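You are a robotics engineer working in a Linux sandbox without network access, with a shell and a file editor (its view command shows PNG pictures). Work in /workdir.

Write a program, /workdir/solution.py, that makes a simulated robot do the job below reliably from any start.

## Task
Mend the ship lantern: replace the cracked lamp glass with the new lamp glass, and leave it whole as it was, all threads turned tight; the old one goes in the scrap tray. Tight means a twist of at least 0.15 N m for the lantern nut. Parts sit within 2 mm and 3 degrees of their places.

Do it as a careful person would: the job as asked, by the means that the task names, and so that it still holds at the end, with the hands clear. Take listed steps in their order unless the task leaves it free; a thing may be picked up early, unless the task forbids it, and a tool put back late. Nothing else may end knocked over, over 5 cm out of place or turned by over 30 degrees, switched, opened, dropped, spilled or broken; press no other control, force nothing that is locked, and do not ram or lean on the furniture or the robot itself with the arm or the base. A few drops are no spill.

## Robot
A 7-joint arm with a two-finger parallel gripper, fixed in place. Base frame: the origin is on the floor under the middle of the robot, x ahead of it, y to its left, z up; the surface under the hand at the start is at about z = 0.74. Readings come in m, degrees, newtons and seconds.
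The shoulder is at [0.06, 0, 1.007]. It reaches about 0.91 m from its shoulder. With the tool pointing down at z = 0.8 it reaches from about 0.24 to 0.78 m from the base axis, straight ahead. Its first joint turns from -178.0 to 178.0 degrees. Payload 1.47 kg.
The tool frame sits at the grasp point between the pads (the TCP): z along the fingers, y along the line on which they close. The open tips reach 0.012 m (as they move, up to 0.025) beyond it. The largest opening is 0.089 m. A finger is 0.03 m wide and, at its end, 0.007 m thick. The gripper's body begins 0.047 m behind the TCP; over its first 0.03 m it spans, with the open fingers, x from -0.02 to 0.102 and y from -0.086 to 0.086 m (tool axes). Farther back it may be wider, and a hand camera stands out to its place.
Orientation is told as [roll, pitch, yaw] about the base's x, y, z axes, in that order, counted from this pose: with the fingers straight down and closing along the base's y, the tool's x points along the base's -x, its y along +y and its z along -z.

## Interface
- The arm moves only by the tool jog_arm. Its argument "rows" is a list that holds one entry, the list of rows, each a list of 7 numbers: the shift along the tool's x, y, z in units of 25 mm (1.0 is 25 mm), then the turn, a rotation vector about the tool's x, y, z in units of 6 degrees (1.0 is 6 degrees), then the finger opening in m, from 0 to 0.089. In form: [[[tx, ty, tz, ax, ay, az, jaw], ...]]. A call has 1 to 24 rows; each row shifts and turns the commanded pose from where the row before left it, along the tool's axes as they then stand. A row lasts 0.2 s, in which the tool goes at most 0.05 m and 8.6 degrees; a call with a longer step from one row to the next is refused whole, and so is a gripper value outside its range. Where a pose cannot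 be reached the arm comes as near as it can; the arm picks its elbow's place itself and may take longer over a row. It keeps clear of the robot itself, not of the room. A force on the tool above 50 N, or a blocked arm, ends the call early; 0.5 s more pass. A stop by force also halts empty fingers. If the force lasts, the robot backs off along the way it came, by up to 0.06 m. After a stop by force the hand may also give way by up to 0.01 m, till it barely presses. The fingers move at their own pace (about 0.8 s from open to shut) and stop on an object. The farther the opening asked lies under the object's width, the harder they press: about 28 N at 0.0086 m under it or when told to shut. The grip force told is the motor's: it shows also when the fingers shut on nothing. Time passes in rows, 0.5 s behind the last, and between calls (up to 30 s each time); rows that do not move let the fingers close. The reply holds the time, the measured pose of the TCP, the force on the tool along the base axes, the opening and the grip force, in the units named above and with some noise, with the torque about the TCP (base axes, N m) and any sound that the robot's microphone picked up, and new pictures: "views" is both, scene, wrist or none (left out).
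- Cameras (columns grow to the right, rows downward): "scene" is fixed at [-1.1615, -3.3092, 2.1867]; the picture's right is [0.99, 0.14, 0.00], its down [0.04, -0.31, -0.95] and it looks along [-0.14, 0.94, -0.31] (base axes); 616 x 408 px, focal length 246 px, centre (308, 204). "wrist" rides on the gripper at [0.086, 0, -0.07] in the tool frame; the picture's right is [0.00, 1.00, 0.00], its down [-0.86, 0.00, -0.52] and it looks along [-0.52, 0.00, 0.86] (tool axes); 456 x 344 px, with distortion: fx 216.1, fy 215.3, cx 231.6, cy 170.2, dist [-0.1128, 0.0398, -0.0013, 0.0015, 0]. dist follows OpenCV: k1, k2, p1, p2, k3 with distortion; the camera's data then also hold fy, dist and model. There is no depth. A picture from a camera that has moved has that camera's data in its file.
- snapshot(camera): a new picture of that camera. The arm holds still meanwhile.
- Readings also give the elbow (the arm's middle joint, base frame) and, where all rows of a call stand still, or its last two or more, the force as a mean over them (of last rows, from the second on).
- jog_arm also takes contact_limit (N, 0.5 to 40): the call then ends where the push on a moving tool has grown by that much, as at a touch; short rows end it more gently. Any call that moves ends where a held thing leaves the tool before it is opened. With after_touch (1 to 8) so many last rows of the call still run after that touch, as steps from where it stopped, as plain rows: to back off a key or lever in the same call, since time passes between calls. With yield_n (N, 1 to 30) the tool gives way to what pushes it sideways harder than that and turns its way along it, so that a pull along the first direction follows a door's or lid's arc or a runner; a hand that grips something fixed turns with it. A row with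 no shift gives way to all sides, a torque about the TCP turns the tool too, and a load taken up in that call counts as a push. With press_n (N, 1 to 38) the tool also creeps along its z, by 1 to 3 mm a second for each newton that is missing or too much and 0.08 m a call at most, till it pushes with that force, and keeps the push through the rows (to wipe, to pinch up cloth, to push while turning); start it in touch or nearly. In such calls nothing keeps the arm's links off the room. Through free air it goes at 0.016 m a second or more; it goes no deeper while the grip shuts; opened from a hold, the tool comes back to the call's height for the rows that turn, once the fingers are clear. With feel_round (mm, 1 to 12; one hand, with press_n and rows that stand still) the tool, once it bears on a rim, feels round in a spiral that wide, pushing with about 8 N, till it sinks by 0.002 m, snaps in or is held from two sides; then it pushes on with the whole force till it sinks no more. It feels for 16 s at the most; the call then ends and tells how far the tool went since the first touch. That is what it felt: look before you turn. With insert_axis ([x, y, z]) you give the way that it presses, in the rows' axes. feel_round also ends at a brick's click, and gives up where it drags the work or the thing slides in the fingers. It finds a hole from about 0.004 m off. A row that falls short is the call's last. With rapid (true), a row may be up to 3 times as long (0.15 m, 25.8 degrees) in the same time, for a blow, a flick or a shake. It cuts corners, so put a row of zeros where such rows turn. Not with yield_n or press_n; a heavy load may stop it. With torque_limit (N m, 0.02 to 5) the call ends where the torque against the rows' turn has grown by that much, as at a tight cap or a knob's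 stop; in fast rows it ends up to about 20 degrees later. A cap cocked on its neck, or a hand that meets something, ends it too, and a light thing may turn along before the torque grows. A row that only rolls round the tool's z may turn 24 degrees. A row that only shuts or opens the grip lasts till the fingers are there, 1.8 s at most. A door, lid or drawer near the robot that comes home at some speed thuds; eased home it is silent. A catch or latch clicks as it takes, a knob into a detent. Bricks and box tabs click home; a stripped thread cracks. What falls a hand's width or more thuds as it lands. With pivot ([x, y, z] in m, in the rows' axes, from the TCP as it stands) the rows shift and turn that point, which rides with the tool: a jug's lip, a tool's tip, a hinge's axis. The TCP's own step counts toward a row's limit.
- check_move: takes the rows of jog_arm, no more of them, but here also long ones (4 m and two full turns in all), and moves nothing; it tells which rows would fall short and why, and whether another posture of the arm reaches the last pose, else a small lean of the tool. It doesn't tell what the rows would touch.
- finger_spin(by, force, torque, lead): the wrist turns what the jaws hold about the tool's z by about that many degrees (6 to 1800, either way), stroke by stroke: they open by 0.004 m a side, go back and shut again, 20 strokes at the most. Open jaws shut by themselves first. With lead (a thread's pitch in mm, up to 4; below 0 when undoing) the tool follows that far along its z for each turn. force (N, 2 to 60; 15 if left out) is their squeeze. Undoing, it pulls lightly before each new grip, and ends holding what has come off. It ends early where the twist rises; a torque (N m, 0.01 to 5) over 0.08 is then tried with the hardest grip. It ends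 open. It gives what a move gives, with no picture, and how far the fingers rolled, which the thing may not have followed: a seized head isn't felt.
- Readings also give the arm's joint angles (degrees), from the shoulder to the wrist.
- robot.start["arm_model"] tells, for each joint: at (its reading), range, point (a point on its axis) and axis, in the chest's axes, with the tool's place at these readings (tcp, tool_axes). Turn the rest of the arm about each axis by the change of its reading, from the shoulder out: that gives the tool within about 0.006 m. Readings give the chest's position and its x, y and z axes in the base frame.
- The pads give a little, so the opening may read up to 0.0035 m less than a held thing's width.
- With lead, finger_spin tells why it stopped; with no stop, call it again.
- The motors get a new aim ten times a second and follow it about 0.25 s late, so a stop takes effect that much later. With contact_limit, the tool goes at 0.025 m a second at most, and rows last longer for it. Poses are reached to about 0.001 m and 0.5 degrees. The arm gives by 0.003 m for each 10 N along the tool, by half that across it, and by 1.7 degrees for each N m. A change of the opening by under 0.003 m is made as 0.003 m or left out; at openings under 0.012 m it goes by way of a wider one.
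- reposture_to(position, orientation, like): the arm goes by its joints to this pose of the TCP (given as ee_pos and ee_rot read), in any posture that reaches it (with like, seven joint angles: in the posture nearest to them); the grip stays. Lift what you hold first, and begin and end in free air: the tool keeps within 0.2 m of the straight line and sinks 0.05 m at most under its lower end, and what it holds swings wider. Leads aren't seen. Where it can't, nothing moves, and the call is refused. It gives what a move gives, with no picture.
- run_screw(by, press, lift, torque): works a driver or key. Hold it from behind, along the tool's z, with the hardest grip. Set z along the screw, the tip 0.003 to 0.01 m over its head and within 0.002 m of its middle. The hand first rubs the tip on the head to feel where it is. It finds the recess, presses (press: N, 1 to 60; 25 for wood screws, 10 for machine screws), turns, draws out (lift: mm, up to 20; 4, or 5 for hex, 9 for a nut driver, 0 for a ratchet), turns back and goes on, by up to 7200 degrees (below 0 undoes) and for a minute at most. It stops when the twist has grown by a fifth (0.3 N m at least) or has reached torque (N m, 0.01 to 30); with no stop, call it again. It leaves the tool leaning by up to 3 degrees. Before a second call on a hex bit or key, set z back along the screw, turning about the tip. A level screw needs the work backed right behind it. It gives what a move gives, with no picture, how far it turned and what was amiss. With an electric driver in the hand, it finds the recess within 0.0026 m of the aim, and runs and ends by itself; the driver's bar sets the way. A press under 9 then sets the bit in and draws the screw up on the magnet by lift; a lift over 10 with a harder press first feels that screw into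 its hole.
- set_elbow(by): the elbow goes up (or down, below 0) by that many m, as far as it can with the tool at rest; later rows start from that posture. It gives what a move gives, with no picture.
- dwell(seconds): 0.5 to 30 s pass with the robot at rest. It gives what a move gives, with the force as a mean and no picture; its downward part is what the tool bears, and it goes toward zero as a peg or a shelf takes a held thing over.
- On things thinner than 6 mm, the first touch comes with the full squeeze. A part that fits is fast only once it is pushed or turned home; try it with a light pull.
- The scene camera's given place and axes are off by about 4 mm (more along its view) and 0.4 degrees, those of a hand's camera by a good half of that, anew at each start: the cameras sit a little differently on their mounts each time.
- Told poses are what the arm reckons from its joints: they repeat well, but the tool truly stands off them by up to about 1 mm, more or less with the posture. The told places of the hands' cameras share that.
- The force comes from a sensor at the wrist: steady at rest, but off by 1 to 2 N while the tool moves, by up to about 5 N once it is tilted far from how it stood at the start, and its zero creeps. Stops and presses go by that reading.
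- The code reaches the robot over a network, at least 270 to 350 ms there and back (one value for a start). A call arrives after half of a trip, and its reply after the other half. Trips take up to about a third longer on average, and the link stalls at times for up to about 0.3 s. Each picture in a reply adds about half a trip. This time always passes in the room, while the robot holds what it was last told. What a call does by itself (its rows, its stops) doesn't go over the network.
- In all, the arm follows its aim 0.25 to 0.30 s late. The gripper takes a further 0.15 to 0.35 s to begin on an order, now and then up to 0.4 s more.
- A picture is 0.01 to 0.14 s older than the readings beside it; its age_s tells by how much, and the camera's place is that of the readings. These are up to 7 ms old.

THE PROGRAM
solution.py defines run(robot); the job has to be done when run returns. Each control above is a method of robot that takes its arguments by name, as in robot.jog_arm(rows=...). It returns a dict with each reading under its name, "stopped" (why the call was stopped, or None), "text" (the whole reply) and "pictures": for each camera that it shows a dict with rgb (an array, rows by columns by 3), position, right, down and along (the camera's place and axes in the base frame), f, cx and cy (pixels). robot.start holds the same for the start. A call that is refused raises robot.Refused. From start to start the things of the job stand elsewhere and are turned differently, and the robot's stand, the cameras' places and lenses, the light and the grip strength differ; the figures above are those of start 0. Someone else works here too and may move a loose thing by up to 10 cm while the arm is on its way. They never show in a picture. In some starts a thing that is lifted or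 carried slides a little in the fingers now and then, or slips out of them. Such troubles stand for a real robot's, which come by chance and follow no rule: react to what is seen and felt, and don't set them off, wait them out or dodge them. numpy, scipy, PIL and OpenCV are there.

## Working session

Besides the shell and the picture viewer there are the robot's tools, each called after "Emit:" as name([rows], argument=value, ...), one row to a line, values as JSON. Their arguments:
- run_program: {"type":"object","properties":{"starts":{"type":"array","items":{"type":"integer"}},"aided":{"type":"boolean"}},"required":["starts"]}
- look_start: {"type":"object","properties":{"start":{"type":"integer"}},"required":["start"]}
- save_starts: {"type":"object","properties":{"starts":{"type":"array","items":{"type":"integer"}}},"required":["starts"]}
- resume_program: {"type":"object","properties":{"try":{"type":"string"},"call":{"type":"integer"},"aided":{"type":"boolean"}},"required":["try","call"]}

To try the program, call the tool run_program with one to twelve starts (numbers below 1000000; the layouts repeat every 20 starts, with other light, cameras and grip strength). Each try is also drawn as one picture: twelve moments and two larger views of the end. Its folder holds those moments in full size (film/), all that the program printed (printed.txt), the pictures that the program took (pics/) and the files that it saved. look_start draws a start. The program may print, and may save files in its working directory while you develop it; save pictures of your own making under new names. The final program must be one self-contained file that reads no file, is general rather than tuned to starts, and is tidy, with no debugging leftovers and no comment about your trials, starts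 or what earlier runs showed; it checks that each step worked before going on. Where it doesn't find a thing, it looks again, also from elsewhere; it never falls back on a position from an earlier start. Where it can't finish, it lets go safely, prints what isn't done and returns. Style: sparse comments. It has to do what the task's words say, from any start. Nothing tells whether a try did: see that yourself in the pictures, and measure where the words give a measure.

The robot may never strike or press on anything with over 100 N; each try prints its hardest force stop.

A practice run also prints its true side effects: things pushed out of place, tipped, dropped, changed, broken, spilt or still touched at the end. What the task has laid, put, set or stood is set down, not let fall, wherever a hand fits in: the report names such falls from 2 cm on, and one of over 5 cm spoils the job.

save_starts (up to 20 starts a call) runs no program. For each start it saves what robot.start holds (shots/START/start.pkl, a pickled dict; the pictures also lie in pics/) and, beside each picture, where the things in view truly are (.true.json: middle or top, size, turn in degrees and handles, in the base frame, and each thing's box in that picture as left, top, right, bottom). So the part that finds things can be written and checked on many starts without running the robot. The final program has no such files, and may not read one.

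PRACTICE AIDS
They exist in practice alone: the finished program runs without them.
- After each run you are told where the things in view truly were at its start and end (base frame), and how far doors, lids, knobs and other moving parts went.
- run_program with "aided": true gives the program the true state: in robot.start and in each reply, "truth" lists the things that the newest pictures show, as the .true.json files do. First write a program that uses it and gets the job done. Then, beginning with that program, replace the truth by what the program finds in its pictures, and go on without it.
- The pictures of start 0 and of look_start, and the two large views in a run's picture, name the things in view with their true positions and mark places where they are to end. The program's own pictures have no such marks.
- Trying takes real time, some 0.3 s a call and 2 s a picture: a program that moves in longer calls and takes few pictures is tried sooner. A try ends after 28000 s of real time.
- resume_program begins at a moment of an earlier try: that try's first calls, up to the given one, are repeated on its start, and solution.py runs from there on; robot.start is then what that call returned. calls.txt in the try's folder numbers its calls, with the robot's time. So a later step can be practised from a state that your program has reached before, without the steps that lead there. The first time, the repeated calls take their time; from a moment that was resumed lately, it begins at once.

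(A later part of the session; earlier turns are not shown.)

View /workdir/my/end032.png

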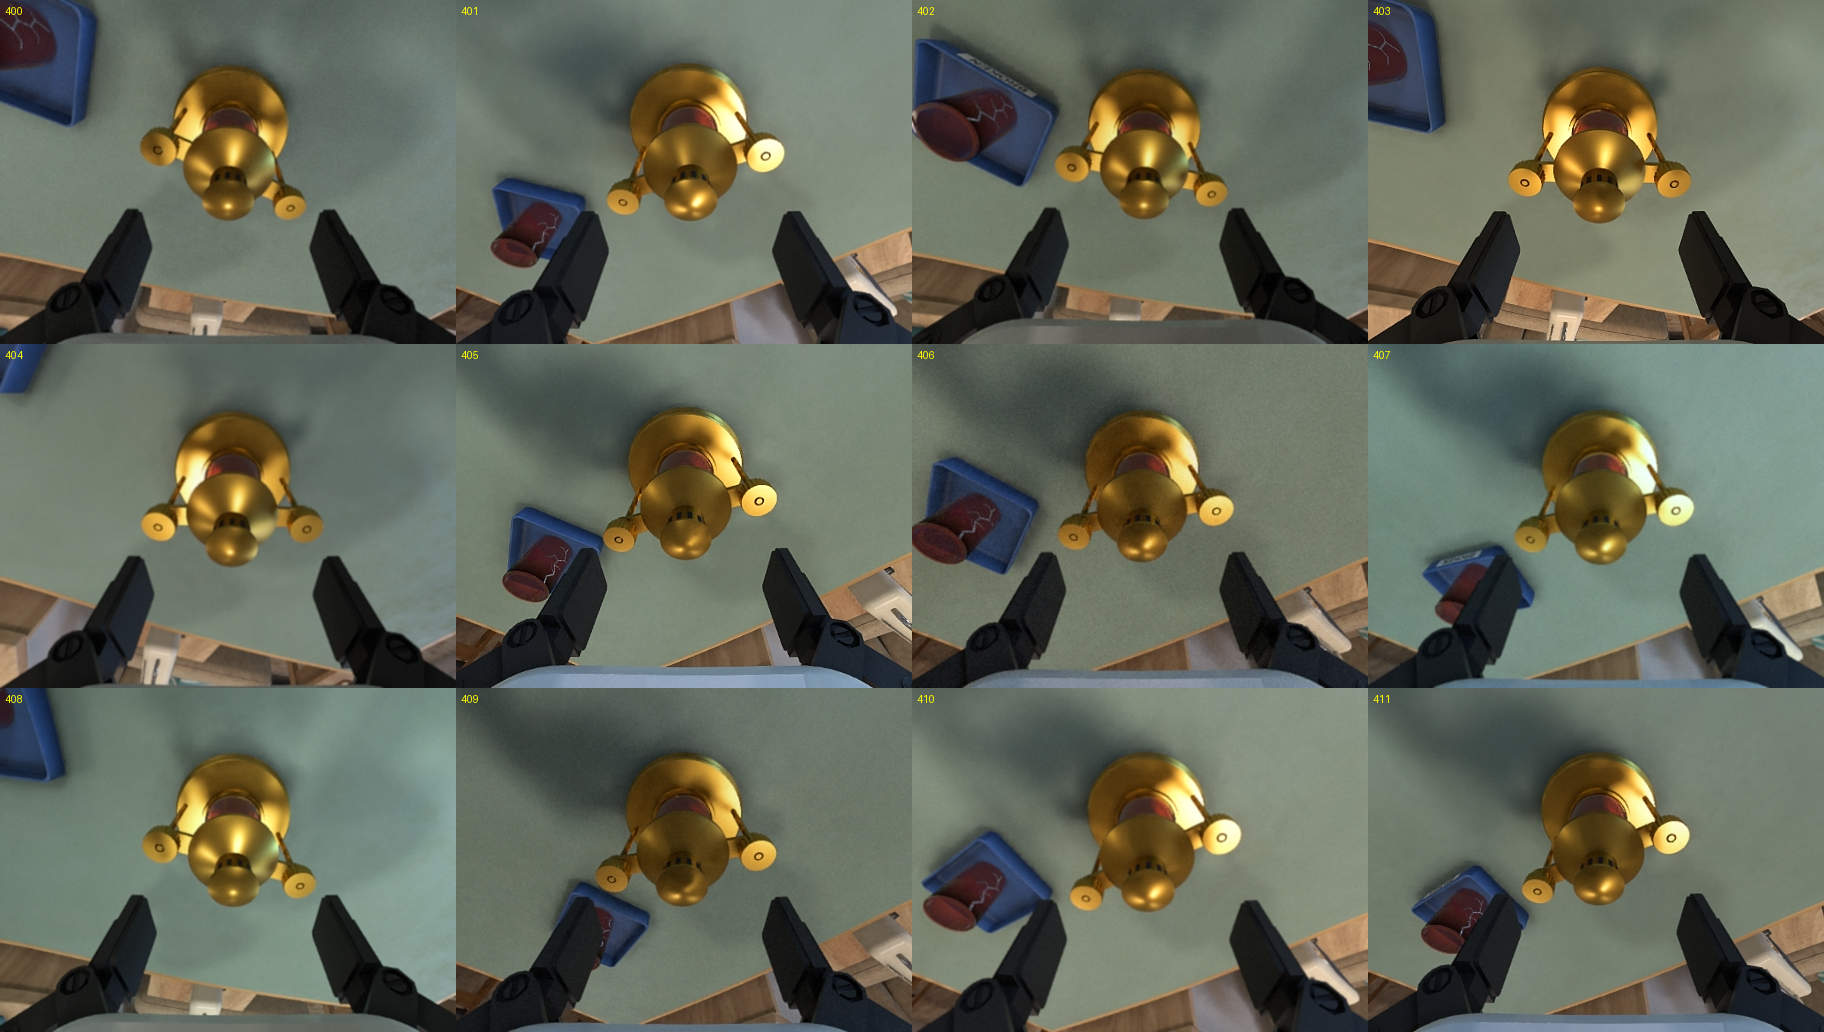

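View /workdir/my/all400.png

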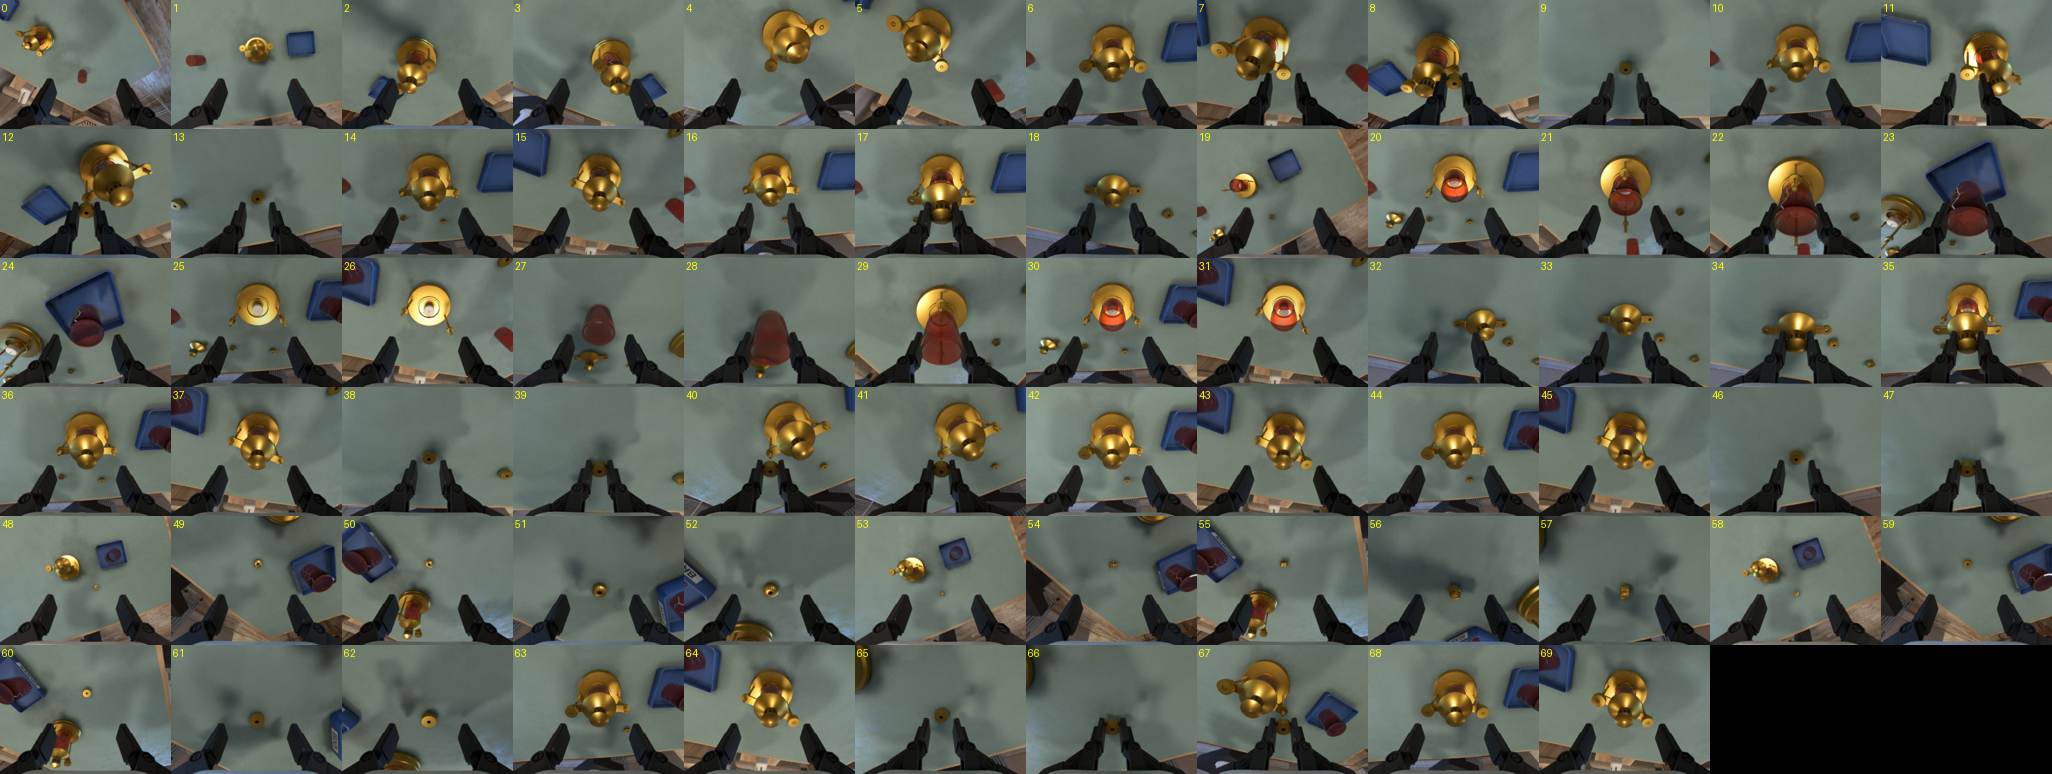

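View /workdir/my/all404.png

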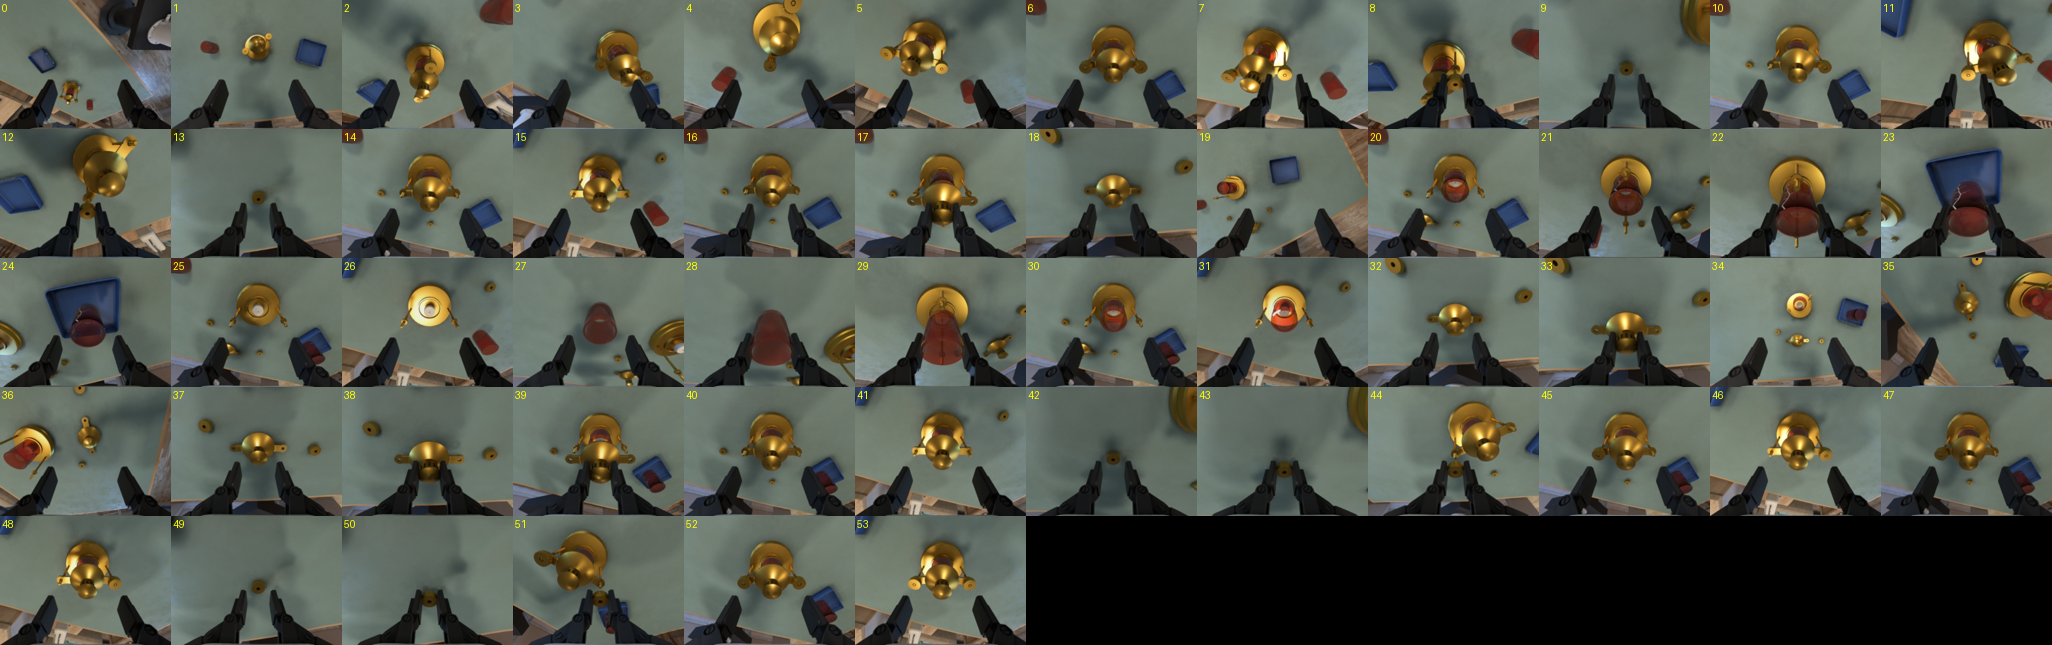

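View /workdir/my/all411.png

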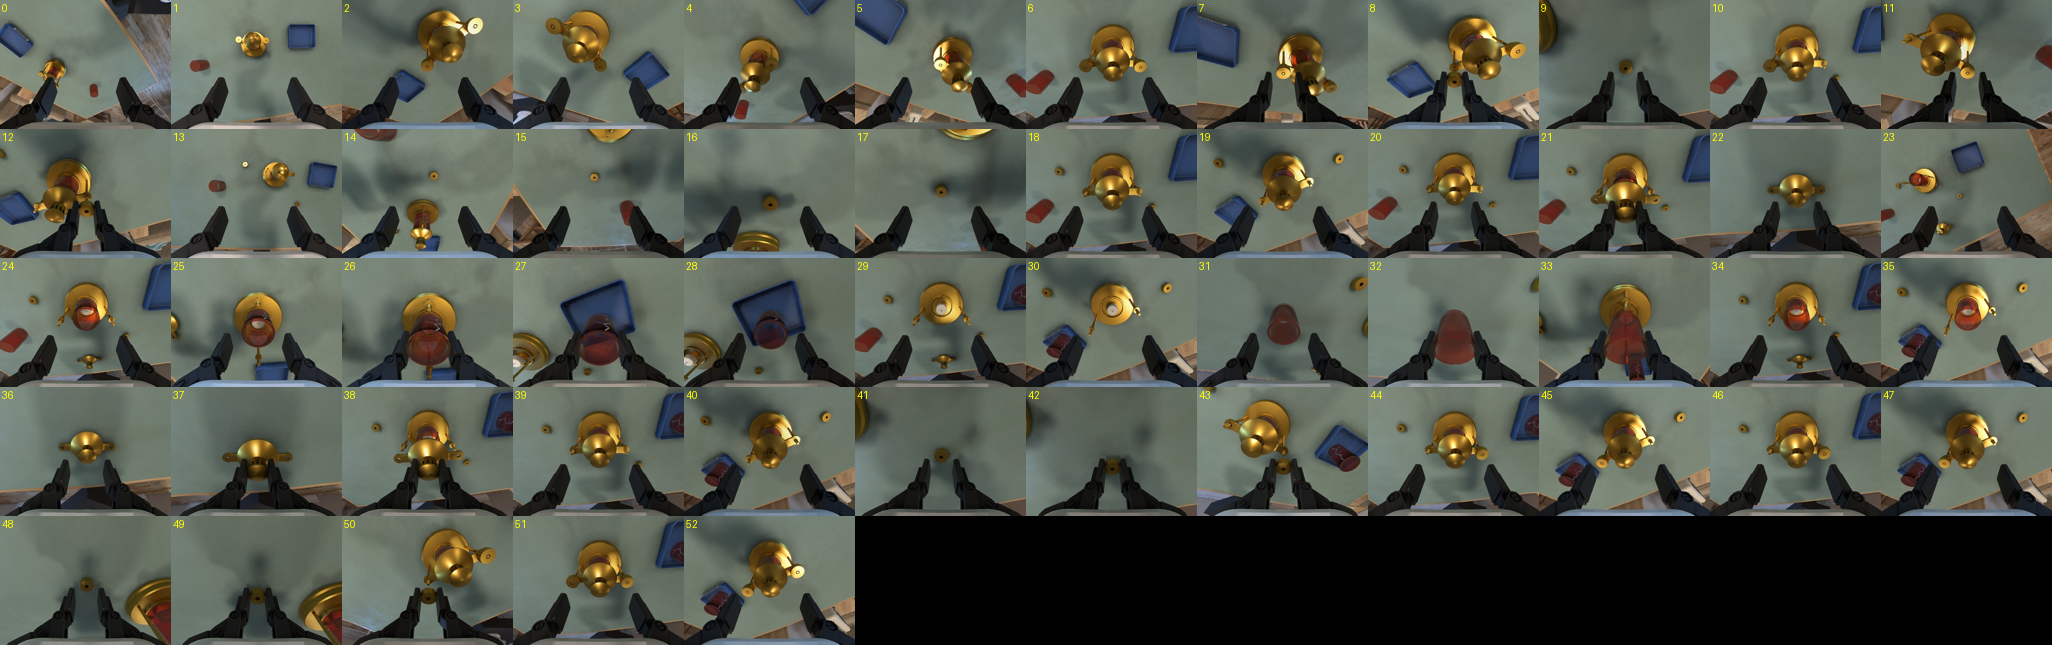

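```bash
cd /workdir && cmp solution.py runs/032_start400/solution.py && echo "solution.py is the tested file"; grep -nE "open\(['\"]|pickle|truth|import os|sleep" solution.py; grep -n "print(" solution.py
```

```text
solution.py is the tested file
1451:                print(f"{trouble}; trying again")
1479:        print(f"stopped because {trouble}", *repair.left_undone(), sep="; ")
```

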